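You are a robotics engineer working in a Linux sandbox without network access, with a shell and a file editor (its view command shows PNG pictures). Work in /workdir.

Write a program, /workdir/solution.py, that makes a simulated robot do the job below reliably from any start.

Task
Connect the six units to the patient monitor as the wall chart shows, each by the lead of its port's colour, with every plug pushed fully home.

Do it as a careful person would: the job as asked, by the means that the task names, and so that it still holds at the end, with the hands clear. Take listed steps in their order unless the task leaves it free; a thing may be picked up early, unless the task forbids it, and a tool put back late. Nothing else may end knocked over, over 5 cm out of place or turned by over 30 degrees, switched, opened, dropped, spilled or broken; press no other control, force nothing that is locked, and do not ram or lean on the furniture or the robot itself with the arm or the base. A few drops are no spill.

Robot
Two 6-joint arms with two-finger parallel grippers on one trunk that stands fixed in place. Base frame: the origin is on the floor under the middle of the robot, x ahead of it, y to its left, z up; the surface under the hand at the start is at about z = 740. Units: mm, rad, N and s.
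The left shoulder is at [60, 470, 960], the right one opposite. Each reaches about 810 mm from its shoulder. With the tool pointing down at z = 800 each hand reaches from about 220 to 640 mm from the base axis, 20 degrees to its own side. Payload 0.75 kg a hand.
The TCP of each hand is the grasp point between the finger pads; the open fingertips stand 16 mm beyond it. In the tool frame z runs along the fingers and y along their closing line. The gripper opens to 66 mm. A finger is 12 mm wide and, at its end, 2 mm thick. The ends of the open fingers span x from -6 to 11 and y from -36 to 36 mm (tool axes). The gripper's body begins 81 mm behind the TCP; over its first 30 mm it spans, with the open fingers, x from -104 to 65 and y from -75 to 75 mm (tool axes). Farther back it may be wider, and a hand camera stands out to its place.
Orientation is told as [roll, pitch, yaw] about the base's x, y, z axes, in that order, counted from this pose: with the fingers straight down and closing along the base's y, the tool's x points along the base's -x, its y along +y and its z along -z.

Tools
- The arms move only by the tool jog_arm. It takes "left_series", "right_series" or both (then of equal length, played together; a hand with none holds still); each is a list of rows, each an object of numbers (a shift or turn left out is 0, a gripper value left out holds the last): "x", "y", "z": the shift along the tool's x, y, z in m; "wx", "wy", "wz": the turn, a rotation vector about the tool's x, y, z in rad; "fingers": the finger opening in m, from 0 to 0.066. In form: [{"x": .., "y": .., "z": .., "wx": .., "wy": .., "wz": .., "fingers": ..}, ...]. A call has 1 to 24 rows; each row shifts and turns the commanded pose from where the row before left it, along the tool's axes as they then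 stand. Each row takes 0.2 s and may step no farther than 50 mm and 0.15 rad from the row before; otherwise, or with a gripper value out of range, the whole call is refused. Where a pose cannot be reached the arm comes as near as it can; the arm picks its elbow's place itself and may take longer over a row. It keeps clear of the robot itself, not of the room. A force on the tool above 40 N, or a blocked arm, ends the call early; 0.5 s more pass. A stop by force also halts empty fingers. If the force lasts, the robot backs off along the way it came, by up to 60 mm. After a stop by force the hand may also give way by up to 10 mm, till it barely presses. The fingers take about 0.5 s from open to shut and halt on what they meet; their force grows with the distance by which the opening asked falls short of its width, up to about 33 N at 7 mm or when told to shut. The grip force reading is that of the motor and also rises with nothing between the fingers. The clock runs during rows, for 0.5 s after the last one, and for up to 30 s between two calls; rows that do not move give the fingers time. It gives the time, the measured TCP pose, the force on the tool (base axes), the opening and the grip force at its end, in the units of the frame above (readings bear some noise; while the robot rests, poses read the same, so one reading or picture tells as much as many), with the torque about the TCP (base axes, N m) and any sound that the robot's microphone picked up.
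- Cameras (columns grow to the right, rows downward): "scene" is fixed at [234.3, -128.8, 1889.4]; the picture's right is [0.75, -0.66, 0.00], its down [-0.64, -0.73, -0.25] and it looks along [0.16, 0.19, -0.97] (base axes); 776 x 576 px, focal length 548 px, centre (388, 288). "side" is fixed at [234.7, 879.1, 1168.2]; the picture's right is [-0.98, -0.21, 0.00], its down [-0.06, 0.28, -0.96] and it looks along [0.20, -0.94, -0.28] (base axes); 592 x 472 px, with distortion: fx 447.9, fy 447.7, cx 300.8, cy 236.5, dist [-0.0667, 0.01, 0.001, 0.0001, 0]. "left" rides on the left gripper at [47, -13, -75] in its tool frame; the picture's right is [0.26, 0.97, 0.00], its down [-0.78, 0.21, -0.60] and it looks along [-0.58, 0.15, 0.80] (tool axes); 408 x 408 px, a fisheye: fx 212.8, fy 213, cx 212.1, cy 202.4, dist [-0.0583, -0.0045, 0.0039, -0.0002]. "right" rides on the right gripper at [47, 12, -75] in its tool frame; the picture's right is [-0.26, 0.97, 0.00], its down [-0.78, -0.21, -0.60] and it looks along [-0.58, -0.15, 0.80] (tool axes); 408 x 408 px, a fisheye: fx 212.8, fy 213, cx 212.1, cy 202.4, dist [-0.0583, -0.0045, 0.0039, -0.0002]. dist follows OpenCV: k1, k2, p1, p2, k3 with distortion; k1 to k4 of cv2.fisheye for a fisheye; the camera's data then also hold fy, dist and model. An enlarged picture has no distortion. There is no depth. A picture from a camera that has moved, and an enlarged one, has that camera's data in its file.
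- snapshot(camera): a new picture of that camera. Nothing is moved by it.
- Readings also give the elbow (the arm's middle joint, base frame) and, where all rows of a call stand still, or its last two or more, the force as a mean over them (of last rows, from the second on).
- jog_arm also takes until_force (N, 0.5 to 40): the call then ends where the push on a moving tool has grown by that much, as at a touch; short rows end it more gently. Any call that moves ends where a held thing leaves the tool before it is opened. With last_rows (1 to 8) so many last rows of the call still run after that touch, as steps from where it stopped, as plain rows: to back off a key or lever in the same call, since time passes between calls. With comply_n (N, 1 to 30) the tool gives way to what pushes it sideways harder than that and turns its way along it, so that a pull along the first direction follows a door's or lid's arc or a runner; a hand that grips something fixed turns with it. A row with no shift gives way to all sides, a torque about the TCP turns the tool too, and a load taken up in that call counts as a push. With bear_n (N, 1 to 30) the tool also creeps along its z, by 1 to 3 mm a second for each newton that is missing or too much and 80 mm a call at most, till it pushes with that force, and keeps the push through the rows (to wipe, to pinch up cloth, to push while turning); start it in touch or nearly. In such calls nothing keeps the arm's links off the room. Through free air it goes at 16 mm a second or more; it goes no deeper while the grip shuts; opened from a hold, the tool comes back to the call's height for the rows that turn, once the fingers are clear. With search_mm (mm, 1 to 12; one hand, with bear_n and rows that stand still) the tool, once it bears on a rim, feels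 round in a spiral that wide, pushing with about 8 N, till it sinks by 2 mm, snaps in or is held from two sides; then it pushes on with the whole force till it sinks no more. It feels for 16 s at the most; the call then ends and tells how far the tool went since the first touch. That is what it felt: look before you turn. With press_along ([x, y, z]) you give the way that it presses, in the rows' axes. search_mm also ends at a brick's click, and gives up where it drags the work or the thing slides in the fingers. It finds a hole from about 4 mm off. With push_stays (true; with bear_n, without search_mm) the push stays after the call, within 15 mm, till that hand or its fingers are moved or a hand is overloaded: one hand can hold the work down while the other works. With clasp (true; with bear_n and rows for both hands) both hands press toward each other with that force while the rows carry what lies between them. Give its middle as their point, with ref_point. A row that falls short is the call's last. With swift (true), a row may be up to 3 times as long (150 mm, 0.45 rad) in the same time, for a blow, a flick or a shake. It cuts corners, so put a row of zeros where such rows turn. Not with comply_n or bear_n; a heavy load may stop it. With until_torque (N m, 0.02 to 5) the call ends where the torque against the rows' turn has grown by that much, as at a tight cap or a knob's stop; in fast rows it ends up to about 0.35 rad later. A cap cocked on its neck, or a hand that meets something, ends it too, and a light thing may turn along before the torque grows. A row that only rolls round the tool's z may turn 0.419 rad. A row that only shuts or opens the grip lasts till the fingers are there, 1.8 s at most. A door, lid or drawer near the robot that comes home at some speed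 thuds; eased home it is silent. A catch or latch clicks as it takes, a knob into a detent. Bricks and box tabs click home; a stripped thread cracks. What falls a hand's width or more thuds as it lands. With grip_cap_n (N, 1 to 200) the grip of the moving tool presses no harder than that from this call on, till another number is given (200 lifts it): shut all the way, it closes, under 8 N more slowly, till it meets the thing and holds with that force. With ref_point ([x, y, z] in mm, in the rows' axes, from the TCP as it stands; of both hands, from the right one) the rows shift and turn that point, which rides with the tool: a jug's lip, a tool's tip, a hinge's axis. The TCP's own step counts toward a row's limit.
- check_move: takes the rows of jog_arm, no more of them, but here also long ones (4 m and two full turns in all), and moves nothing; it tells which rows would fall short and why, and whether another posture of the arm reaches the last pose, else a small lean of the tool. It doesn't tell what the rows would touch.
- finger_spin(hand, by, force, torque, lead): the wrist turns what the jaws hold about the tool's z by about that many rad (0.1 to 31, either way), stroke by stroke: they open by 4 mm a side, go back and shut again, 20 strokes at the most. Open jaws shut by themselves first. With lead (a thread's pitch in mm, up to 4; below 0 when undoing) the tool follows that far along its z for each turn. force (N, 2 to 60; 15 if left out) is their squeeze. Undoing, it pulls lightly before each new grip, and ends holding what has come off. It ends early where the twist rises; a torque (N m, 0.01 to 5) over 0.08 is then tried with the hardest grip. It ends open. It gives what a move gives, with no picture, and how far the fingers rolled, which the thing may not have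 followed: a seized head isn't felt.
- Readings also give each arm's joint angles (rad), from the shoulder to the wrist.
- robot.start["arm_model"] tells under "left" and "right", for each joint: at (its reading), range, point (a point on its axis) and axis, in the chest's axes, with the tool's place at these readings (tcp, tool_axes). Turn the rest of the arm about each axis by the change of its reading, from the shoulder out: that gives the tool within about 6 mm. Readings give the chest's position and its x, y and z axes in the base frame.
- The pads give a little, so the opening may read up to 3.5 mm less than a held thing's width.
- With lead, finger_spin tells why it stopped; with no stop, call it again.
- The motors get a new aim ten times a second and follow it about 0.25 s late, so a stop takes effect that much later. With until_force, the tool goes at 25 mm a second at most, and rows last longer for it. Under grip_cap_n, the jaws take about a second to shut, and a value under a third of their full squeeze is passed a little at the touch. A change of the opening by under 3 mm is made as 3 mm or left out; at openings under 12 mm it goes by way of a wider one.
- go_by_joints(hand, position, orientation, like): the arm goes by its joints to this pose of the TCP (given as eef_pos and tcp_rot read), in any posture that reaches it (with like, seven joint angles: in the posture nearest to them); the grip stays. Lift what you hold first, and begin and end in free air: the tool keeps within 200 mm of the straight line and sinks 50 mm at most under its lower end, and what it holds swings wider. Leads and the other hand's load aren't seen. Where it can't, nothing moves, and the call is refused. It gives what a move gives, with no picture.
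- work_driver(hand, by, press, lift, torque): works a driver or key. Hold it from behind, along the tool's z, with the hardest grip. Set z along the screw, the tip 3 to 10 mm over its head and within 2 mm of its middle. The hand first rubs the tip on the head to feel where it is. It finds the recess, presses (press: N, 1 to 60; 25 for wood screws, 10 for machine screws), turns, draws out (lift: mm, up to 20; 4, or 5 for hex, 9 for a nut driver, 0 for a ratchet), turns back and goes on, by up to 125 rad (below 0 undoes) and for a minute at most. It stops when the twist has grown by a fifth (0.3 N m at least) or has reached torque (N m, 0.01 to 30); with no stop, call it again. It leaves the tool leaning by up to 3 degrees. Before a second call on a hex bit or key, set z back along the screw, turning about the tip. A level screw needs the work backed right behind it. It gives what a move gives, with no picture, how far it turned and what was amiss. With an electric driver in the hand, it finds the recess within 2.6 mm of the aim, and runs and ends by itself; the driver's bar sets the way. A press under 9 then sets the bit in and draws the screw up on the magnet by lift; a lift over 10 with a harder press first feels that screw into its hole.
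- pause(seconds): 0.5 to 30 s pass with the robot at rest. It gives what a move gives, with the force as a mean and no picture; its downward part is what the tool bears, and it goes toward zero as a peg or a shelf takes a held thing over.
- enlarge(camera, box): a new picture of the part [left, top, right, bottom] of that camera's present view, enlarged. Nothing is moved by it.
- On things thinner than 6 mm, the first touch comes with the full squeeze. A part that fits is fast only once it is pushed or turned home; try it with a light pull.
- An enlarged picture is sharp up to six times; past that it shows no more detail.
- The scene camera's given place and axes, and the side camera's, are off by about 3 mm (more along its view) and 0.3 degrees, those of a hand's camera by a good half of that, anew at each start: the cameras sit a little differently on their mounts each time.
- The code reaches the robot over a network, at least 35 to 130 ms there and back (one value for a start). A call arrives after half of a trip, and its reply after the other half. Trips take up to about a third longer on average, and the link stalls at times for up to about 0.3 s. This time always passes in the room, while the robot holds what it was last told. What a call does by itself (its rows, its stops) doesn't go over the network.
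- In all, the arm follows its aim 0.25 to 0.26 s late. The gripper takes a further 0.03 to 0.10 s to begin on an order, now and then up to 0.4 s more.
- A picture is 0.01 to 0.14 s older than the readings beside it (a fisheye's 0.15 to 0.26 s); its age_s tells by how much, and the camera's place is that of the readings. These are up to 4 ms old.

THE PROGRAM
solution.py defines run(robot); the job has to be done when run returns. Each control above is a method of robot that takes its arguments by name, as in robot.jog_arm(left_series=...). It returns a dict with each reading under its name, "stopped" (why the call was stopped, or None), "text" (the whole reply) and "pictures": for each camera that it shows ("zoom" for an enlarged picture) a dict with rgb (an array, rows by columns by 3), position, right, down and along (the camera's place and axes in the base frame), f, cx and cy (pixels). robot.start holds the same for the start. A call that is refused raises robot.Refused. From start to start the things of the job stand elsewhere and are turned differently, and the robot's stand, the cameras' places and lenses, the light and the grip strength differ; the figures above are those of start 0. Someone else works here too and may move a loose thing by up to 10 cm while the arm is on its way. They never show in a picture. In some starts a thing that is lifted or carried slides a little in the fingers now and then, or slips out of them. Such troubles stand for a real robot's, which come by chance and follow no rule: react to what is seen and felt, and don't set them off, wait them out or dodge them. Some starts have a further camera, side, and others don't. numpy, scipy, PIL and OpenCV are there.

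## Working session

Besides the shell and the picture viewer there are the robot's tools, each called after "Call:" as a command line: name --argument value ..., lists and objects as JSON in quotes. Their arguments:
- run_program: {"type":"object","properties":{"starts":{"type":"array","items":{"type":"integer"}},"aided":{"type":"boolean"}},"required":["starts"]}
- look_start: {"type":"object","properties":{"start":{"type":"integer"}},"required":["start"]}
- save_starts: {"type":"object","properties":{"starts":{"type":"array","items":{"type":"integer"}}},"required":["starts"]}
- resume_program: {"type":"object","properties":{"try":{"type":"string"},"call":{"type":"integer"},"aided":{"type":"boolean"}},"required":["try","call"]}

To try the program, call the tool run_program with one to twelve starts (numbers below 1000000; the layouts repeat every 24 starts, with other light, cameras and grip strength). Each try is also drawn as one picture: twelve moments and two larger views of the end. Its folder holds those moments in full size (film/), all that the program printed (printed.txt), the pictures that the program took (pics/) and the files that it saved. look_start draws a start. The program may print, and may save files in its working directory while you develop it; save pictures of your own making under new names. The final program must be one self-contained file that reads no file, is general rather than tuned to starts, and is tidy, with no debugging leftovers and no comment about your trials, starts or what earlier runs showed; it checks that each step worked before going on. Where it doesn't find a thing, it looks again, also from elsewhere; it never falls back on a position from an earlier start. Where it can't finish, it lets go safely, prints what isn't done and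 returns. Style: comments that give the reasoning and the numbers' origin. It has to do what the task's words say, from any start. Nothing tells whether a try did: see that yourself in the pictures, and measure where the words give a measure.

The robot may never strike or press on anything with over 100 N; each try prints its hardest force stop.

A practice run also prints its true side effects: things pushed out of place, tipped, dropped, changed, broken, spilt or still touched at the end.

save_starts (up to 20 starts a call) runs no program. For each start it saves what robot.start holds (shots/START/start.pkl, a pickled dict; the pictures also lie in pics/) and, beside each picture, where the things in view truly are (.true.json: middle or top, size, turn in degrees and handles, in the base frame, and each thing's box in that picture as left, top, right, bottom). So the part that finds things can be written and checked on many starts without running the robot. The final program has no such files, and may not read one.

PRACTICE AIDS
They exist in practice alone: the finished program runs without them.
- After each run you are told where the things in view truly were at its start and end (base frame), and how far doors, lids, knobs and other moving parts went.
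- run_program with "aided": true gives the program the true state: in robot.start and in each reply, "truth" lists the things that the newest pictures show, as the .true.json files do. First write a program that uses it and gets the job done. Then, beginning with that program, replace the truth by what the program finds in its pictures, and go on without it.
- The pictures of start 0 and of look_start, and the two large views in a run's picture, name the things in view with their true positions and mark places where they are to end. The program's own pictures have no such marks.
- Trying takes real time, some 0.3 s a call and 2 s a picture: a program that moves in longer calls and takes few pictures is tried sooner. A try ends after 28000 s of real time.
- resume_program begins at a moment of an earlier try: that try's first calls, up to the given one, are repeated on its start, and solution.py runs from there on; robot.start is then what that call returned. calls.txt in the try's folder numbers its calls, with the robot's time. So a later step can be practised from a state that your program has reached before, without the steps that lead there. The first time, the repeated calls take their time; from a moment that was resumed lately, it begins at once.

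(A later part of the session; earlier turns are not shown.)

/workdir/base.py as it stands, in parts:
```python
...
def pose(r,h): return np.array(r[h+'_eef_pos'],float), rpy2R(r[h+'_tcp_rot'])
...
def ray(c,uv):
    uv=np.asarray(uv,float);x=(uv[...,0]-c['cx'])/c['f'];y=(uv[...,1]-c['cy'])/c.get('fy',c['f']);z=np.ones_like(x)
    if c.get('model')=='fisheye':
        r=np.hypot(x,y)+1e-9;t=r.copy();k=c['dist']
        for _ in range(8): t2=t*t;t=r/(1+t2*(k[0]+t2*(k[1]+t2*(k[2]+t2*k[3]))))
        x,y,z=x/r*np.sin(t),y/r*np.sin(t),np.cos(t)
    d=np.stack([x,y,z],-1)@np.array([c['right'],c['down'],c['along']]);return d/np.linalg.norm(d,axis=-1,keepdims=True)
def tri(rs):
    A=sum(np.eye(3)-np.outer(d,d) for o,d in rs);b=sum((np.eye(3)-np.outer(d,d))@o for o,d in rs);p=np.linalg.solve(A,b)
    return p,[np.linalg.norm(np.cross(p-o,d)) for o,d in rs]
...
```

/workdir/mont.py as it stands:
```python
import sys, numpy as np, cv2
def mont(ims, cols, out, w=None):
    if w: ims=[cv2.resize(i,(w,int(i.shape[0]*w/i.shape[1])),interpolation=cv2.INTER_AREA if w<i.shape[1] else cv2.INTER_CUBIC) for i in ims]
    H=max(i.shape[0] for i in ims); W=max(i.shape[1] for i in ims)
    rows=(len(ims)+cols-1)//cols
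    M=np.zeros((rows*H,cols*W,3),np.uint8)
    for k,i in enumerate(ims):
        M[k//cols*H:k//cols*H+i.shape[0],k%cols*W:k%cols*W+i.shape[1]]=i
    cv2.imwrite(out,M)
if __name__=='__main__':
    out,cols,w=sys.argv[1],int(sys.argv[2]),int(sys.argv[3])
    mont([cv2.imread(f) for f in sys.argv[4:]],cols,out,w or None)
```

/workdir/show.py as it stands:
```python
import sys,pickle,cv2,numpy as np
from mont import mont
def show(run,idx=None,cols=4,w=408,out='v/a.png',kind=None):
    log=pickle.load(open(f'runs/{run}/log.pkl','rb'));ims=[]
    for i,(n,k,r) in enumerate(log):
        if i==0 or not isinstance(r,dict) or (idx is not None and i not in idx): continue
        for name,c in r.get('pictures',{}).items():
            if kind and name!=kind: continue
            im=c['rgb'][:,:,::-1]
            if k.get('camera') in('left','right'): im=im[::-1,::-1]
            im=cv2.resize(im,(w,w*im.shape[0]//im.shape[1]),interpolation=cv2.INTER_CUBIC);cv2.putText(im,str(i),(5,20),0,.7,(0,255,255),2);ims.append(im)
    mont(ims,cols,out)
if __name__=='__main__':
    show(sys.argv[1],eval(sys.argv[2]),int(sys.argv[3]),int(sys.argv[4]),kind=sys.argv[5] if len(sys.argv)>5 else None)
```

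View /workdir/v/a.png

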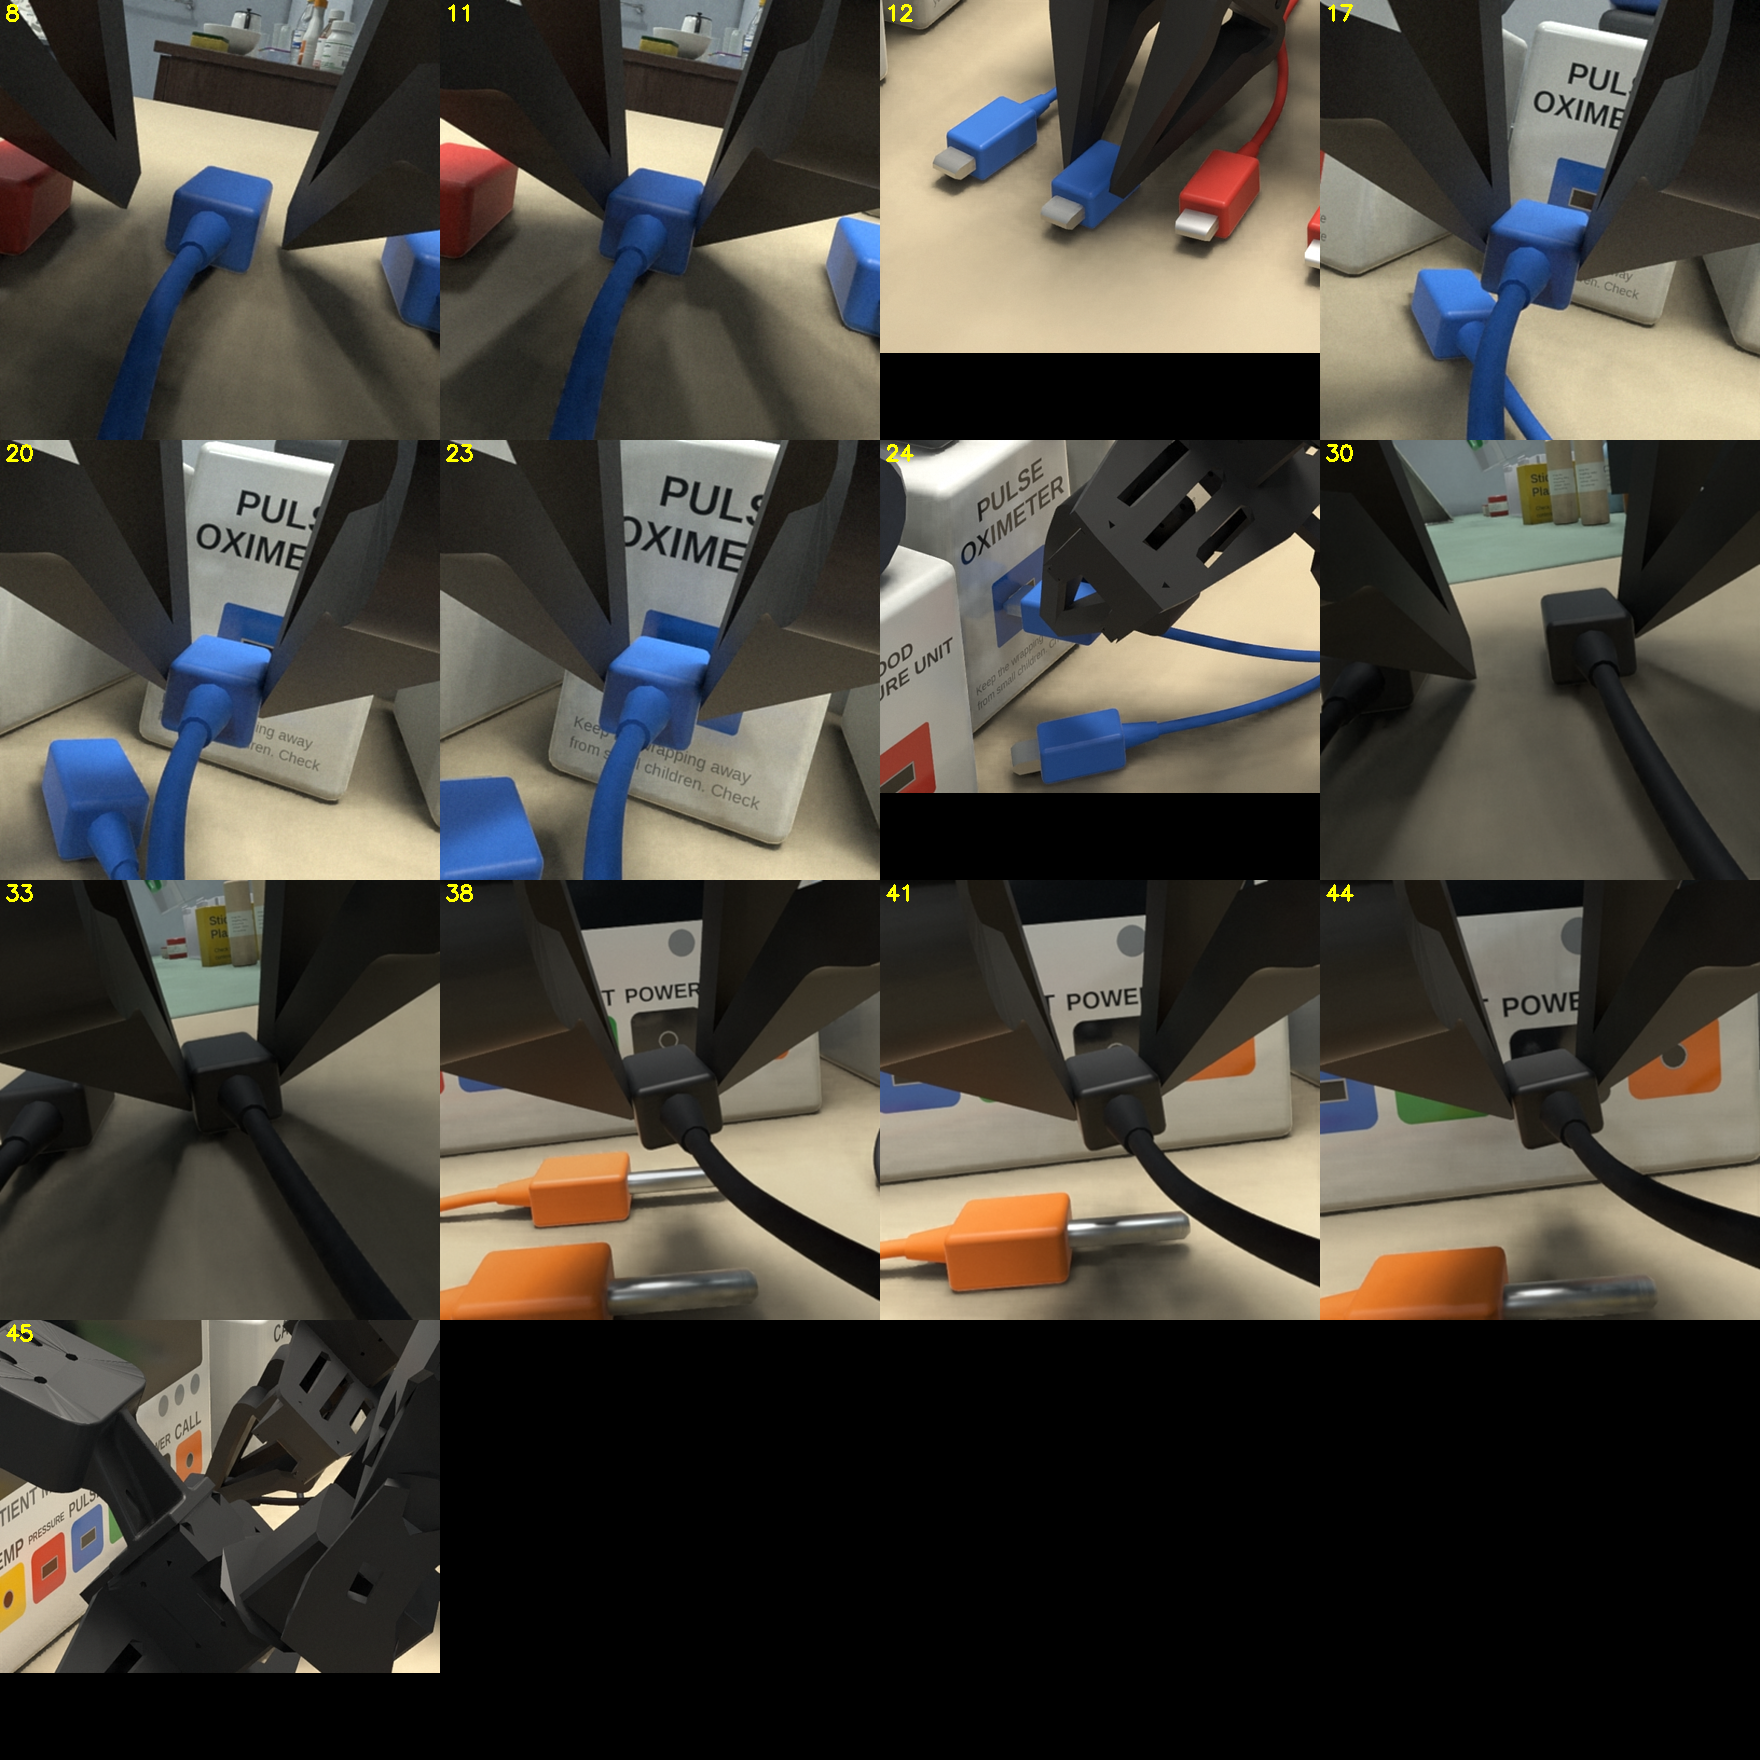

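```bash
cd /workdir
python3 - <<'E'
from base import *
import json,glob,colorsys
np.set_printoptions(precision=2,suppress=True,linewidth=200)
D={}
for s in range(24):
    st=pickle.load(open(f'shots/{s}/start.pkl','rb'))
    out=[]
    for h in('left','right'):
        c=st['pictures'][h];im=c['rgb'].astype(float)
        for t in json.load(open(f'shots/{s}/pics/000_{h}.true.json'))['things']:
            if 'plug' in t['name'] and 'box' in t:
                l,tp,r,b=t['box'];p=im[tp:b+1,l:r+1].reshape(-1,3)
                if len(p)<100: continue
                sat=(p.max(1)-p.min(1))/(p.max(1)+10);o=np.argsort(-sat)
                col=np.median(p[o[:len(p)//8]],0);D.setdefault(t['name'],[]).append(col)
        tb=np.median(im[60:160,150:260].reshape(-1,3),0);out.append(tb);D.setdefault('table',[]).append(tb)
        if s<24 and h=='left':
            # error of the camera: true box centre against the projection by the read pose
            pass
    print(s,out,c['rgb'].shape,st['pictures']['scene']['rgb'].shape)
for k,v in D.items():
    v=np.array(v);hsv=np.array([colorsys.rgb_to_hsv(*x/255) for x in v]);hsv[:,0]=(hsv[:,0]*360+60)%360-60
    print(k,len(v),[np.percentile(hsv[:,i],[2,10,50,90,98]) for i in range(3)])
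E
```

```text
0 [array([193., 176., 145.]), array([185., 173., 144.])] (408, 408, 3) (576, 776, 3)
1 [array([180., 166., 146.]), array([185., 168., 150.])] (408, 408, 3) (576, 776, 3)
2 [array([214., 170., 136.]), array([185., 173., 151.])] (408, 408, 3) (576, 776, 3)
3 [array([176., 149., 128.]), array([159.5, 141. , 115. ])] (408, 408, 3) (576, 776, 3)
4 [array([178., 166., 141.]), array([164., 150., 125.])] (408, 408, 3) (576, 776, 3)
5 [array([169., 155., 141.]), array([155., 152., 143.])] (408, 408, 3) (576, 776, 3)
6 [array([166., 159., 141.]), array([145., 143., 126.])] (408, 408, 3) (576, 776, 3)
7 [array([178., 163., 151.]), array([151., 141., 124.])] (408, 408, 3) (576, 776, 3)
8 [array([253., 239., 198.]), array([162., 143., 113.])] (408, 408, 3) (576, 776, 3)
9 [array([177., 167., 151.]), array([159., 156., 141.])] (408, 408, 3) (576, 776, 3)
10 [array([172., 169., 151.]), array([163., 151., 126.])] (408, 408, 3) (576, 776, 3)
11 [array([215., 196., 168.]), array([197., 174., 140.])] (408, 408, 3) (576, 776, 3)
12 [array([183., 161., 135.]), array([170., 158., 131.])] (408, 408, 3) (576, 776, 3)
13 [array([166., 160., 135.]), array([147., 134., 107.])] (408, 408, 3) (576, 776, 3)
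14 [array([199., 181., 154.]), array([159., 154., 135.])] (408, 408, 3) (576, 776, 3)
15 [array([179., 163., 138.]), array([158., 146., 122.])] (408, 408, 3) (576, 776, 3)
16 [array([183., 162., 137.]), array([197., 172., 139.])] (408, 408, 3) (576, 776, 3)
17 [array([133., 133., 126.]), array([159., 148., 126.])] (408, 408, 3) (576, 776, 3)
18 [array([182., 165., 145.]), array([137., 129., 109.])] (408, 408, 3) (576, 776, 3)
19 [array([200., 188., 161.]), array([106., 122., 104.])] (408, 408, 3) (576, 776, 3)
20 [array([145., 135., 118.]), array([148., 138., 120.])] (408, 408, 3) (576, 776, 3)
21 [array([202., 182., 158.]), array([193., 169., 139.])] (408, 408, 3) (576, 776, 3)
22 [array([172., 148., 125.]), array([155., 146., 124.])] (408, 408, 3) (576, 776, 3)
23 [array([166., 147., 121.]), array([171., 164., 139.])] (408, 408, 3) (576, 776, 3)
red plug 80 [array([ 1.06,  2.43,  4.13,  7.48, 30.74]), array([0.49, 0.64, 0.69, 0.74, 0.75]), array([0.15, 0.47, 0.65, 0.77, 0.88])]
blue plug 78 [array([207.16, 216.31, 217.98, 219.38, 222.51]), array([0.31, 0.59, 0.66, 0.71, 0.73]), array([0.24, 0.51, 0.67, 0.81, 0.84])]
yellow plug 96 [array([34.  , 44.36, 47.46, 51.18, 53.61]), array([0.38, 0.53, 0.62, 0.69, 0.72]), array([0.7 , 0.81, 0.91, 0.99, 1.  ])]
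orange plug 81 [array([21.14, 22.13, 24.11, 26.51, 29.77]), array([0.5 , 0.59, 0.68, 0.73, 0.76]), array([0.7 , 0.78, 0.89, 0.99, 0.99])]
green plug 84 [array([ 38.34,  94.02, 127.87, 134.25, 137.22]), array([0.28, 0.41, 0.5 , 0.55, 0.73]), array([0.  , 0.35, 0.53, 0.63, 0.71])]
table 48 [array([26.24, 30.6 , 38.52, 48.87, 63.2 ]), array([0.08, 0.14, 0.21, 0.28, 0.31]), array([0.52, 0.57, 0.67, 0.78, 0.85])]
```

```bash
cd /workdir
python3 - <<'E'
from base import *
from mont import mont
log=pickle.load(open('runs/006_start0/log.pkl','rb'));log2=pickle.load(open('runs/008_start0/log.pkl','rb'))
def toolcam(log,i,h):
    c=dict(log[i][2]['pictures'][h]);j=i
    while h+'_eef_pos' not in log[j][2]: j-=1
    p,R=pose(log[j][2],h);c['position']=R.T@(c['position']-p)
    for k in('right','down','along'): c[k]=R.T@c[k]
    print(log[j][2][h+'_grip_width']);return c
i=[i for i,(n,k,r) in enumerate(log) if 'left' in r['pictures']][4];print(i)
cs=[toolcam(log,i,'left'),toolcam(log2,22,'left')]
pickle.dump(cs,open('v/fcams.pkl','wb'))
ims=[]
for c in cs:
    im=(255*(c['rgb']/255.)**.5).astype(np.uint8)[:,:,::-1]
    im=cv2.resize(im,None,fx=2.3,fy=2.3,interpolation=cv2.INTER_CUBIC)[150:860]
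    ims.append(im)
mont(ims,2,'v/a.png')
E
```

```text
28
65.9
16.7
```

View /workdir/v/a.png

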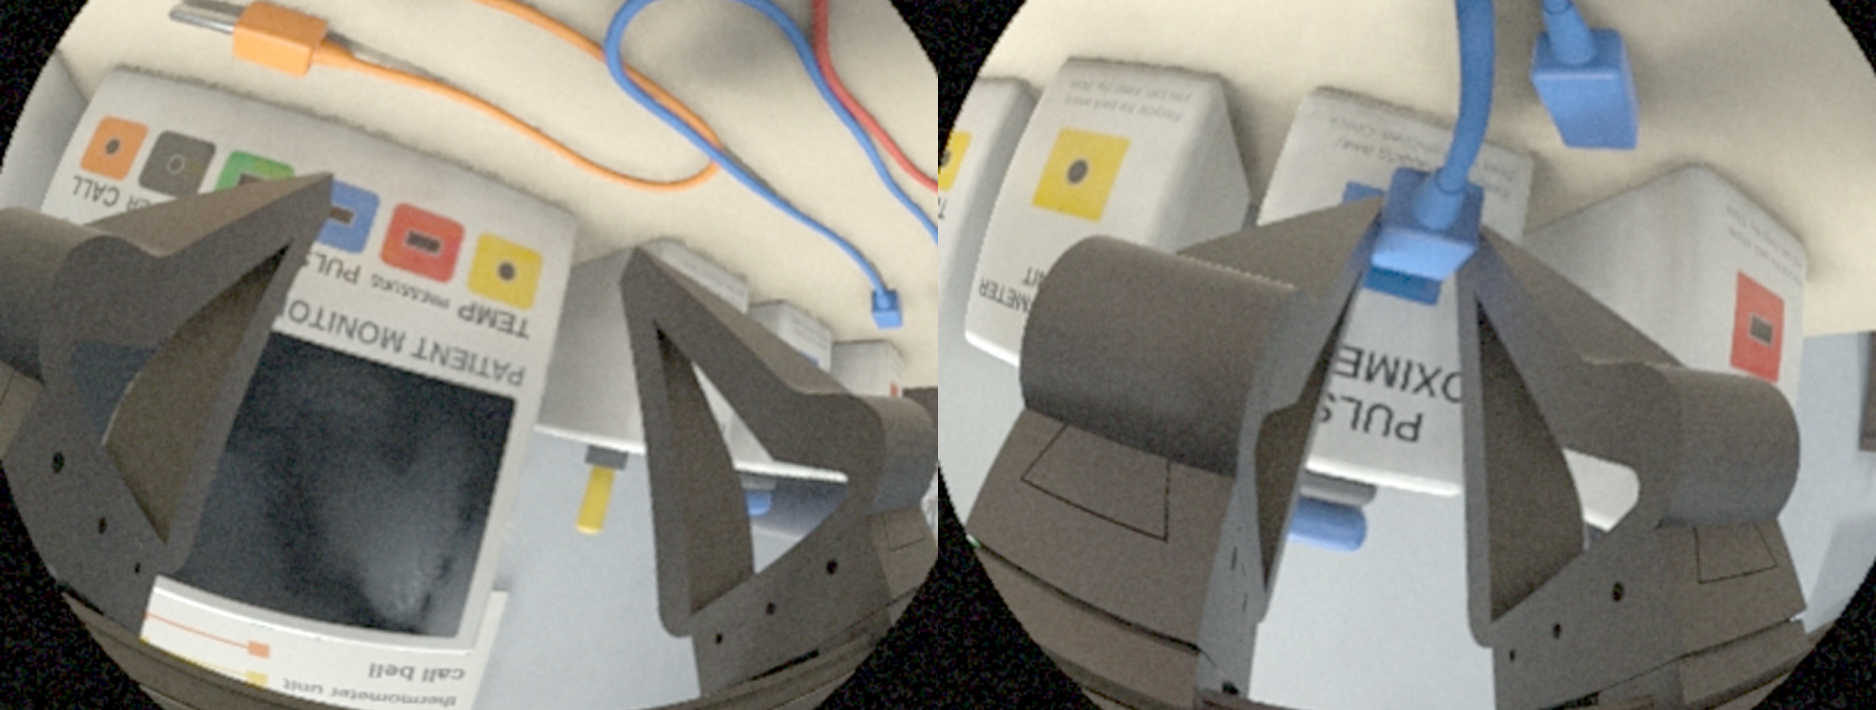

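```bash
cd /workdir; python3 - <<'E'
from base import *
from mont import mont
np.set_printoptions(precision=1,suppress=True,linewidth=200)
a,b=pickle.load(open('v/fcams.pkl','rb'))
def px(u,v): return np.array([(u%938+.5)/2.3-.5,(v+150+.5)/2.3-.5])
def ony(c,uv,y): d=ray(c,px(*uv));return c['position']+d*(y-c['position'][1])/d[1]
print('+y finger inner face')
for uv in [(638,250),(621,285),(660,625),(690,638),(795,392),(850,395),(882,425),(875,500)]: print(uv,ony(a,uv,33))
print('-y finger')
for uv in [(331,174),(331,208),(185,562),(158,255),(110,238),(65,260)]: print(uv,ony(a,uv,-33))
def st(ua,ub,s):
    p,e=tri([(a['position']-[0,s*32.95,0],ray(a,px(*ua))),(b['position']-[0,s*8.35,0],ray(b,px(*ub)))]);print(p,np.array(e))
print('stereo rel. inner face')
st((831,567),(1617,592),1);st((795,392),(1590,360),1);st((654,320),(1478,290),1);st((900,550),(1700,582),1);st((925,538),(1777,566),1)
st((852,392),(1680,365),1);st((70,225),(1178,248),-1);st((58,462),(1235,555),-1);st((158,255),(1322,282),-1)
for uv in [(1100,238),(1025,400),(965,535)]: print(ony(b,uv,-8.35-15),ony(b,uv,-8.35-25),ony(b,uv,-8.35-35))
E
```

```text
+y finger inner face
(638, 250) [ 7.5 33.  18. ]
(621, 285) [-2.4 33.  18.4]
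(660, 625) [-17.4  33.  -54.9]
(690, 638) [-10.3  33.  -59.8]
(795, 392) [ 21.9  33.  -40.3]
(850, 395) [ 28.2  33.  -47.3]
(882, 425) [ 29.8  33.  -53.3]
(875, 500) [ 25.1  33.  -59.2]
-y finger
(331, 174) [ 11.6 -33.   10.2]
(331, 208) [  2.6 -33.   13.8]
(185, 562) [ -5.3 -33.  -58.5]
(158, 255) [ 27.2 -33.  -46.7]
(110, 238) [ 31.9 -33.  -52.4]
(65, 260) [ 33.2 -33.  -57.1]
stereo rel. inner face
[ 12.6   6.2 -60.5] [0. 0.]
[ 18.9   5.4 -36.3] [0.1 0.1]
[2.  1.2 0.1] [0.2 0.2]
[ 22.6   6.4 -64.6] [0.1 0.1]
[ 19.6  21.6 -63.4] [0.1 0.1]
[ 21.9  16.1 -37.7] [0.1 0.1]
[ 22.7 -21.2 -38. ] [0.5 0.5]
[ 12.3  -9.3 -60.1] [0.1 0.1]
[ 21.3  -6.9 -37.4] [0.9 0.9]
[ 37.1 -23.4 -59. ] [ 27.9 -33.4 -45.7] [ 18.7 -43.4 -32.3]
[ 34.6 -23.4 -66.1] [ 23.2 -33.4 -59.1] [ 11.8 -43.4 -52.1]
[ 34.3 -23.4 -71.9] [ 22.5 -33.4 -70.2] [ 10.8 -43.4 -68.4]
```

```bash
cd /workdir; python3 - <<'E'
from base import *
np.set_printoptions(precision=1,suppress=True,linewidth=200)
a,b=pickle.load(open('v/fcams.pkl','rb'))
def px(u,v): return np.array([(u%938+.5)/2.3-.5,(v+150+.5)/2.3-.5])
M=np.array([1,-1,1])
for dy in(0,1.5,3):
  print(dy)
  for u1,u2 in [((638,250),(331,174)),((621,285),(331,208)),((831,567),(58,462)),((795,392),(158,255)),((654,320),(290,245)),((692,612),(165,540)),((662,625),(185,562)),((850,395),(110,238))]:
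    o=a['position']+[0,dy,0]
    p,e=tri([(o,ray(a,px(*u1))),(o*M,ray(a,px(*u2))*M)]);print(p,np.array(e))
E
```

```text
0
[ 4.2 37.1 26.7] [0.4 0.4]
[-3.7 35.3 23.4] [1.2 1.2]
[  8.3  45.6 -58.7] [0.1 0.1]
[ 15.1  45.2 -31.1] [0.3 0.3]
[-4.  39.7  8.4] [0.5 0.5]
[-23.4  44.7 -51. ] [0.2 0.2]
[-32.2  43.7 -50.6] [0. 0.]
[ 23.1  44.8 -40.3] [0. 0.]
1.5
[ 9.6 32.5 14. ] [0.3 0.3]
[ 2.8 30.9 11.1] [1.1 1.1]
[ 13.3  39.8 -60.6] [0.1 0.1]
[ 19.2  39.5 -36.5] [0.2 0.2]
[ 2.5 34.7 -1.9] [0.5 0.5]
[-14.4  39.1 -53.9] [0.2 0.2]
[-22.2  38.2 -53.5] [0. 0.]
[ 26.2  39.2 -44.5] [0. 0.]
3
[15.1 27.8  1.4] [0.3 0.3]
[ 9.2 26.4 -1.1] [0.9 0.9]
[ 18.2  34.1 -62.5] [0.1 0.1]
[ 23.3  33.8 -41.9] [0.2 0.2]
[  9.   29.7 -12.3] [0.4 0.4]
[ -5.5  33.5 -56.8] [0.1 0.1]
[-12.1  32.7 -56.5] [0. 0.]
[ 29.3  33.6 -48.7] [0. 0.]
```

```bash
cd /workdir
cat > vis.py <<'E'
import numpy as np, cv2
from scipy.spatial.transform import Rotation

def frame(R=np.eye(3), t=(0, 0, 0)):
    T = np.eye(4); T[:3, :3] = R; T[:3, 3] = t
    return T
def turn(v): return Rotation.from_rotvec(v).as_matrix()
def turn_of(R): return Rotation.from_matrix(R).as_rotvec()
def inv(T): return frame(T[:3, :3].T, -T[:3, :3].T @ T[:3, 3])
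def apply(T, P): return np.asarray(P, float) @ T[:3, :3].T + T[:3, 3]
def unit(v): return v / (np.linalg.norm(v, axis=-1, keepdims=True) + 1e-12)
def nudge(T, d): return T @ frame(turn(d[3:]), d[:3])
def offset(A, B):
    D = inv(A) @ B
    return np.r_[D[:3, 3], turn_of(D[:3, :3])]
def upright(x, y, z, yaw): return frame(turn([0, 0, yaw]), [x, y, z])
def yaw_of(T): return np.arctan2(T[1, 0], T[0, 0])

class View:
    def __init__(self, pic):
        self.rgb = pic['rgb'].astype(np.float32)
        R = Rotation.from_matrix(np.c_[pic['right'], pic['down'], pic['along']]).as_matrix()
        self.pose = frame(R, pic['position'])
        self.f = np.array([pic['f'], pic.get('fy', pic['f'])])
        self.c = np.array([pic['cx'], pic['cy']])
        self.k = pic['dist'] if pic.get('model') == 'fisheye' else None
        self.size = np.array(self.rgb.shape[1::-1])
    @property
    def eye(self): return self.pose[:3, 3]
    def _bend(self, t):
        k, s = self.k, t * t
        return 1 + s * (k[0] + s * (k[1] + s * (k[2] + s * k[3])))
    def project(self, P):
        X = (np.asarray(P, float) - self.eye) @ self.pose[:3, :3]
        if self.k is None:
            return X[..., :2] / np.maximum(X[..., 2:], 1e-3) * self.f + self.c
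        r = np.linalg.norm(X[..., :2], axis=-1, keepdims=True) + 1e-9
        t = np.arctan2(r, X[..., 2:])
        return X[..., :2] / r * t * self._bend(np.minimum(t, 1.4)) * self.f + self.c
    def rays(self, uv):
        m = (np.asarray(uv, float) - self.c) / self.f
        z = np.ones_like(m[..., :1])
        if self.k is not None:
            r = t = np.linalg.norm(m, axis=-1, keepdims=True) + 1e-9
            for _ in range(6): t = r / self._bend(t)
            m, z = m / r * np.sin(t), np.cos(t)
        return unit(np.concatenate([m, z], -1)) @ self.pose[:3, :3].T
    def on_level(self, uv, z):
        d = self.rays(uv)
        return self.eye + d * (z - self.eye[2]) / np.minimum(d[..., 2:], -1e-3)
    def inside(self, uv, margin=0):
        return ((uv >= margin) & (uv <= self.size - 1 - margin)).all(-1)
    def sample(self, uv, image=None):
        uv = np.asarray(uv, np.float32)
        return cv2.remap(self.rgb if image is None else image, uv[..., 0], uv[..., 1], cv2.INTER_LINEAR, borderMode=cv2.BORDER_REPLICATE)

HUE = {'red': (4, 11), 'orange': (24, 10), 'yellow': (49, 12), 'green': (130, 35), 'blue': (218, 22)}
def likeness(rgb, colour):
    """0..1: how much pixels look like a lead colour"""
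    if colour == 'black':
        raise ValueError
    shape = rgb.shape[:-1]
    hsv = cv2.cvtColor(np.ascontiguousarray(rgb, np.float32).reshape(-1, 1, 3), cv2.COLOR_RGB2HSV).reshape(shape + (3,))
    hue, width = HUE[colour]
    off = np.abs((hsv[..., 0] - hue + 180) % 360 - 180) / width
    sat = hsv[..., 1] * hsv[..., 2] / (hsv[..., 2] + 12)
    low = 0.38 if colour in ('orange', 'yellow') else 0.25
    return np.clip((1.3 - off) / 0.6, 0, 1) * np.clip((sat - low) / 0.18, 0, 1)

def line(a, b, out, n):
    a, b = np.array(a, float), np.array(b, float)
    s = (np.arange(n)[:, None] + .5) / n
    return np.hstack([a + s * (b - a), np.tile(unit(b - a), (n, 1)), np.tile(out, (n, 1))])
def rectangle(y, z, w, h, corner, n):
    a, b = w / 2, h / 2
    return np.vstack([line([0, y - a + corner, z + s * b], [0, y + a - corner, z + s * b], [0, 0, s], n) for s in (-1, 1)] +
                     [line([0, y + s * a, z - b + corner], [0, y + s * a, z + b - corner], [0, s, 0], n) for s in (-1, 1)])
def box_outline(eye, centre, half, r, step):
    """silhouette of a box with edges rounded by r"""
    out = []; inner = np.array(half) - r
    for i in range(3):
        j, k = (i + 1) % 3, (i + 2) % 3
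        for sj in (-1, 1):
            for sk in (-1, 1):
                e = np.eye(3); mid = centre + sj * inner[j] * e[j] + sk * inner[k] * e[k]
                v = eye - mid; v[i] = 0; d = np.linalg.norm(v); v /= d
                for s in (-1, 1):
                    n = v * r / d + s * np.cross(e[i], v) * np.sqrt(1 - (r / d) ** 2)
                    if n[j] * sj > 0 and n[k] * sk > 0:
                        out.append(line(mid + r * n - inner[i] * e[i], mid + r * n + inner[i] * e[i], n, max(2, int(2 * inner[i] / step))))
    return np.vstack(out)
def cone_outline(eye, x0, r0, x1, r1, step):
    v = eye * [0, 1, 1]; d = np.linalg.norm(v); v = v / d; slope = (r1 - r0) / (x1 - x0)
    c = (r0 + slope * (eye[0] - x0)) / d
    if abs(c) >= 1: return np.zeros((0, 9))
    out = []
    for s in (-1, 1):
        n = v * c + s * np.cross([1, 0, 0], v) * np.sqrt(1 - c * c)
        out.append(line(n * r0 + [x0, 0, 0], n * r1 + [x1, 0, 0], n, max(2, int(abs(x1 - x0) / step))))
    return np.vstack(out)
def hits_box(eye, P, centre, half):
    """do the sight lines from eye through P cross the box"""
    d = P - eye; d = np.where(np.abs(d) < 1e-9, 1e-9, d)
    a, b = (centre - half - eye) / d, (centre + half - eye) / d
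    return np.minimum(a, b).max(-1) < np.maximum(a, b).min(-1)

def find_edges(view, T, E, score, reach):
    P = apply(T, E[:, :3]); uv = view.project(P)
    t = unit(view.project(P + .1 * E[:, 3:6] @ T[:3, :3].T) - uv)
    n = t[:, ::-1] * [1, -1]
    n *= np.sign(((view.project(P + .1 * E[:, 6:] @ T[:3, :3].T) - uv) * n).sum(1))[:, None]
    reach = int(np.ceil(reach)); gap = 3
    s = np.arange(-reach - gap, reach + gap + 1)
    at = uv[:, None] + s[:, None] * n[:, None]
    rgb = sum(view.sample(at + k * t[:, None]) for k in (-1.5, 0, 1.5)) / 3
    inner, outer = rgb[:, :-2 * gap], rgb[:, 2 * gap:]
    good = score(inner, outer) * view.inside(at[:, gap:-gap], gap)
    steep = np.linalg.norm(rgb[:, gap + 1:len(s) - gap + 1] - rgb[:, gap - 1:-gap - 1], axis=-1)
    steep /= np.linalg.norm(outer - inner, axis=-1) + 5
    best = (good * np.minimum(steep, 1.0) * np.exp(-.5 * (s[gap:-gap] / reach) ** 2)).argmax(1)
    i = np.arange(len(E))
    win = rgb[i[:, None], best[:, None] + np.arange(2 * gap + 1)]
    d = win[:, 0] - win[:, -1]
    alpha = np.clip(((win - win[:, -1:]) * d[:, None]).sum(-1) / ((d * d).sum(-1, keepdims=True) + 1e-6), -.2, 1.2)
    where = s[best] + alpha.sum(1) - .5
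    ok = (good[i, best] > .3) & (steep[i, best] > .25)
    return uv + where[:, None] * n, n, ok
E
cat > t1.py <<'E'
from vis import *
import base,pickle
from scipy.optimize import least_squares
from mont import mont
np.set_printoptions(precision=2,suppress=True,linewidth=200)
def plugscore(colour):
    if colour=='black':
        return lambda a,b: np.clip(np.log((b.mean(-1)+8)/(a.mean(-1)+8))/.4,0,1)*(a.mean(-1)<75)
    return lambda a,b: np.clip(likeness(a,colour)-likeness(b,colour),0,1)
def outline(eye,D):
    L,W,H,r,r0,r1,rl=D
    half=np.array([L,W,H])/2
    B=box_outline(eye,np.zeros(3),half,r,.7)
    B=B[~hits_box(eye,B[:,:3],np.array([-L/2-20,0,0]),np.array([20,4,4.]))]
    C=cone_outline(eye,-L/2,r0,-L/2-rl,r1,.7)
    C=C[~hits_box(eye,C[:,:3],np.zeros(3),half+.5)]
    return B,C
log=pickle.load(open('runs/007_start0/log.pkl','rb'))
D=np.array([28,18,14,1.5,4,2.7,12.])
items=[(6,'green',(323,-243),-71,(210,160)),(11,'green',(323,-243),-71,(195,140)),(11,'green',(280,-258),-71,(222,340)),(17,'black',(395,-360),-110,(195,140)),(22,'black',(395,-360),-110,(228,130)),(22,'black',(395,-360),-110,(260,310)),(28,'orange',(0,0),-104,(215,180)),(33,'orange',(0,0),-104,(222,155)),(39,'red',(0,0),83,(230,190)),(45,'red',(0,0),83,(213,172)),(51,'blue',(0,0),69,(245,167)),(54,'blue',(0,0),69,(232,190)),(57,'blue',(0,0),69,(222,212))]
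ims=[]
for i,col,xy,hd,uv in items:
    v=View(log[i][2]['pictures']['zoom']);p=v.on_level(407-np.array(uv)*408/440,747)
    T=upright(*p,np.radians(hd));T0=T;Dd=D.copy()
    for it,reach in enumerate((16,10,6,4,3,3,3)):
        eye=apply(inv(T),v.eye);B,C=outline(eye,Dd);E=np.vstack([B,C])
        q,n,ok=find_edges(v,T,E,plugscore(col),reach)
        free=it>=3
        def res(x):
            T1=nudge(T,x[:6]);P=E[:,:3].copy()
            if free:
                nb=len(B);half=Dd[:3]/2-Dd[3];r=Dd[3]
                core=P[:nb]-r*E[:nb,6:];P[:nb]=core*((half+[x[6]/2,0,x[7]/2]-x[8])/half)+(r+x[8])*E[:nb,6:]
                s=(-P[nb:,0]-Dd[0]/2)/Dd[6];P[nb:]+=(x[9]*(1-s)+x[10]*s)[:,None]*E[nb:,6:];P[nb:,0]-=x[6]/2
            return np.r_[((v.project(apply(T1,P))-q)*n).sum(1)[ok],offset(T0,T1)/[10,10,10,.1,.1,.1],x[6:]/1]
        o=least_squares(res,np.zeros(11),loss='cauchy',f_scale=max(.5,reach/6));x=o.x;T=nudge(T,x[:6])
        if free: Dd+=[x[6],0,x[7],x[8],x[9],x[10],0]
    print(i,col,ok.mean().round(2),np.median(np.abs(o.fun)).round(2),Dd,T[:3,3],np.degrees(Rotation.from_matrix(T[:3,:3]).as_euler('xyz')))
    im=v.rgb[:,:,::-1].astype(np.uint8).copy()
    for u,k in zip(v.project(apply(T,E[:,:3])),ok): cv2.circle(im,tuple(np.round(u).astype(int)),0,(255,255,255) if k else (255,0,255),-1)
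    ims.append(im[::-1,::-1])
mont(ims[:12:2],3,'v/a.png')
E
python3 t1.py
```

```text
6 green 1.0 0.06 [26.79 18.   14.95  1.19  4.55  2.97 12.  ] [ 324.34 -252.98  741.69] [  2.03  -0.29 -79.75]
11 green 1.0 0.1 [27.92 18.   14.29  2.48  4.47  2.63 12.  ] [ 327.54 -248.3   745.48] [ -0.93   3.81 -80.55]
11 green 1.0 0.1 [28.16 18.   15.67  2.77  4.42  2.81 12.  ] [ 282.74 -255.79  745.01] [ -0.52   3.46 -80.69]
17 black 0.97 0.1 [27.24 18.   14.3   1.34  4.43  2.91 12.  ] [ 391.17 -375.36  741.74] [   0.12   -0.38 -121.78]
22 black 1.0 0.09 [27.79 18.   15.53  3.32  4.45  2.89 12.  ] [ 397.69 -373.68  743.51] [  -2.77    3.15 -121.92]
22 black 0.99 0.08 [26.52 18.   13.66  3.6   4.23  2.6  12.  ] [ 357.22 -348.44  750.04] [  -1.54    2.55 -122.02]
28 orange 0.99 0.05 [28.1  18.   14.45  1.99  4.42  2.8  12.  ] [441.31  29.75 742.63] [   3.41   -0.42 -106.19]
33 orange 1.0 0.06 [28.05 18.   14.41  2.3   4.52  2.69 12.  ] [440.66  28.18 746.83] [   2.57    0.72 -106.65]
39 red 1.0 0.06 [27.94 18.   14.72  2.32  4.45  2.76 12.  ] [373.32 336.01 743.28] [-1.51  0.18 78.75]
45 red 0.87 0.08 [27.79 18.   14.21  2.79  4.36  2.5  12.  ] [370.86 346.2  746.25] [-1.94 -2.26 80.18]
51 blue 1.0 0.07 [28.16 18.   14.33  1.58  4.52  2.92 12.  ] [463.68 335.2  741.5 ] [ 0.13  1.08 65.11]
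54 blue 1.0 0.17 [32.33 18.   14.05  1.61  4.75  3.08 12.  ] [463.99 338.26 739.87] [ 0.3   4.88 66.81]
57 blue 1.0 0.12 [35.39 18.   14.1   1.9   4.2   2.81 12.  ] [463.98 337.43 741.08] [ 1.11  6.58 68.23]
```

```bash
cd /workdir
cat > t2.py <<'E'
from vis import *
import base,pickle,sys
from scipy.optimize import least_squares
from mont import mont
np.set_printoptions(precision=2,suppress=True,linewidth=200)
exec(open('t1.py').read().split("log=pickle")[0].split("linewidth=200)")[1])
log=pickle.load(open('runs/007_start0/log.pkl','rb'))
items=[(6,'green',(323,-243),-71,(210,160)),(11,'green',(323,-243),-71,(195,140)),(11,'green',(280,-258),-71,(222,340)),(17,'black',(395,-360),-110,(195,140)),(22,'black',(395,-360),-110,(228,130)),(22,'black',(395,-360),-110,(260,310)),(28,'orange',(0,0),-104,(215,180)),(33,'orange',(0,0),-104,(222,155)),(39,'red',(0,0),83,(230,190)),(45,'red',(0,0),83,(213,172)),(51,'blue',(0,0),69,(245,167)),(54,'blue',(0,0),69,(232,190)),(57,'blue',(0,0),69,(222,212))]
for D in ([28,18,14,1.5,4.5,2.8,12],[28,18,14,1.8,4.5,2.8,12],[28,18,14,2,4.5,2.8,12],[28,18,14,2.2,4.5,2.8,12],[28,18,14,2,4.4,2.7,12],[28,18,14,2,4.4,2.8,12],[28,18,14,2,4.5,2.6,12],[28,18,14,2,4.5,2.7,12]):
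  out=[];Z=[]
  for i,col,xy,hd,uv in items:
    v=View(log[i][2]['pictures']['zoom']);p=v.on_level(407-np.array(uv)*408/440,747)
    T=upright(*p,np.radians(hd));T0=T
    for it,reach in enumerate((16,10,6,4,3,3)):
        eye=apply(inv(T),v.eye);B,C=outline(eye,D);E=np.vstack([B,C])
        q,n,ok=find_edges(v,T,E,plugscore(col),reach)
        def res(x):
            T1=nudge(T,x[:6]);P=E[:,:3]
            return np.r_[((v.project(apply(T1,P))-q)*n).sum(1)[ok],offset(T0,T1)/[10,10,10,.1,.1,.1]]
        o=least_squares(res,np.zeros(6),loss='cauchy',f_scale=max(.5,reach/6));x=o.x;T=nudge(T,x[:6])
    out.append(np.percentile(np.abs(o.fun),80));Z.append(np.r_[T[:3,3],np.degrees(Rotation.from_matrix(T[:3,:3]).as_euler('xyz'))])
  print(D,np.mean(out).round(3),np.array(out))
  if D[3]==1.8: print(np.array(Z))
E
python3 t2.py
```

```text
[28, 18, 14, 1.5, 4.5, 2.8, 12] 0.469 [0.27 0.49 0.46 0.28 0.45 0.53 0.13 0.28 0.28 0.27 0.27 1.08 1.28]
[28, 18, 14, 1.8, 4.5, 2.8, 12] 0.435 [0.2  0.4  0.34 0.23 0.33 0.51 0.14 0.19 0.26 0.28 0.27 1.18 1.33]
[[ 324.23 -252.38  742.69    2.11    0.87  -79.95]
 [ 328.54 -248.19  744.05   -1.73    3.8   -80.55]
 [ 282.82 -255.85  744.83   -0.97    3.75  -80.55]
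 [ 391.36 -375.05  742.21   -0.09    0.01 -121.68]
 [ 398.6  -374.19  742.23   -0.81    4.56 -120.78]
 [ 359.08 -349.83  743.45   -3.5     3.97 -121.66]
 [ 441.31   29.81  742.75    3.49   -1.06 -106.26]
 [ 441.02   27.82  746.12    2.64    0.83 -106.57]
 [ 373.33  336.36  742.94   -1.58    0.81   78.88]
 [ 372.09  344.95  743.54   -2.45   -2.78   80.48]
 [ 463.47  334.56  742.25    0.49   -0.45   65.01]
 [ 463.23  334.78  742.21    1.43   -1.51   64.88]
 [ 463.32  335.58  741.62    1.21   -0.89   65.87]]
[28, 18, 14, 2, 4.5, 2.8, 12] 0.418 [0.18 0.3  0.3  0.2  0.34 0.52 0.15 0.19 0.23 0.24 0.32 1.05 1.43]
[28, 18, 14, 2.2, 4.5, 2.8, 12] 0.372 [0.21 0.32 0.34 0.2  0.37 0.5  0.16 0.22 0.23 0.29 0.41 0.43 1.16]
[28, 18, 14, 2, 4.4, 2.7, 12] 0.465 [0.32 0.34 0.46 0.28 0.45 0.5  0.15 0.2  0.34 0.25 0.36 1.09 1.31]
[28, 18, 14, 2, 4.4, 2.8, 12] 0.424 [0.2  0.31 0.4  0.21 0.39 0.45 0.14 0.19 0.26 0.31 0.3  1.03 1.31]
[28, 18, 14, 2, 4.5, 2.6, 12] 0.507 [0.34 0.35 0.52 0.29 0.55 0.59 0.17 0.22 0.35 0.26 0.42 1.24 1.29]
[28, 18, 14, 2, 4.5, 2.7, 12] 0.448 [0.28 0.3  0.51 0.24 0.42 0.47 0.15 0.18 0.3  0.22 0.33 1.13 1.28]
```

```bash
cd /workdir; cat > t3.py <<'E'
exec(open('t2.py').read().split("for D in")[0])
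ims=[]
for D in ([28,18,14,2,4.5,2.8,12],[28,18,14,2.5,4.5,2.8,12]):
  for i,col,xy,hd,uv in [items[k] for k in(12,2,7)]:
    v=View(log[i][2]['pictures']['zoom']);p=v.on_level(407-np.array(uv)*408/440,747)
    T=upright(*p,np.radians(hd));T0=T
    for it,reach in enumerate((16,10,6,4,3,3)):
        eye=apply(inv(T),v.eye);B,C=outline(eye,D);E=np.vstack([B,C])
        q,n,ok=find_edges(v,T,E,plugscore(col),reach)
        def res(x):
            T1=nudge(T,x[:6]);P=E[:,:3]
            return np.r_[((v.project(apply(T1,P))-q)*n).sum(1)[ok],offset(T0,T1)/[10,10,10,.1,.1,.1]]
        o=least_squares(res,np.zeros(6),loss='cauchy',f_scale=max(.5,reach/6));x=o.x;T=nudge(T,x[:6])
    uv=v.project(apply(T,E[:,:3]));c=uv.mean(0);w=np.abs(uv-c).max()+8;s=300/w
    M=np.array([[-s,0,300+s*c[0]],[0,-s,300+s*c[1]]])
    im=cv2.warpAffine((255*(v.rgb[:,:,::-1]/255)**.7).astype(np.uint8),M,(600,600),flags=cv2.INTER_CUBIC)
    for u,k,qq in zip(uv,ok,q):
        a=M@np.r_[u,1];b=M@np.r_[qq,1]
        cv2.circle(im,tuple(np.round(a).astype(int)),1,(255,255,255) if k else (255,0,255),-1)
        if k: cv2.line(im,tuple(np.round(a).astype(int)),tuple(np.round(a+4*(b-a)).astype(int)),(0,0,255))
    ims.append(im)
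mont(ims,3,'v/a.png')
E
python3 t3.py
```

```text
(no output)
```

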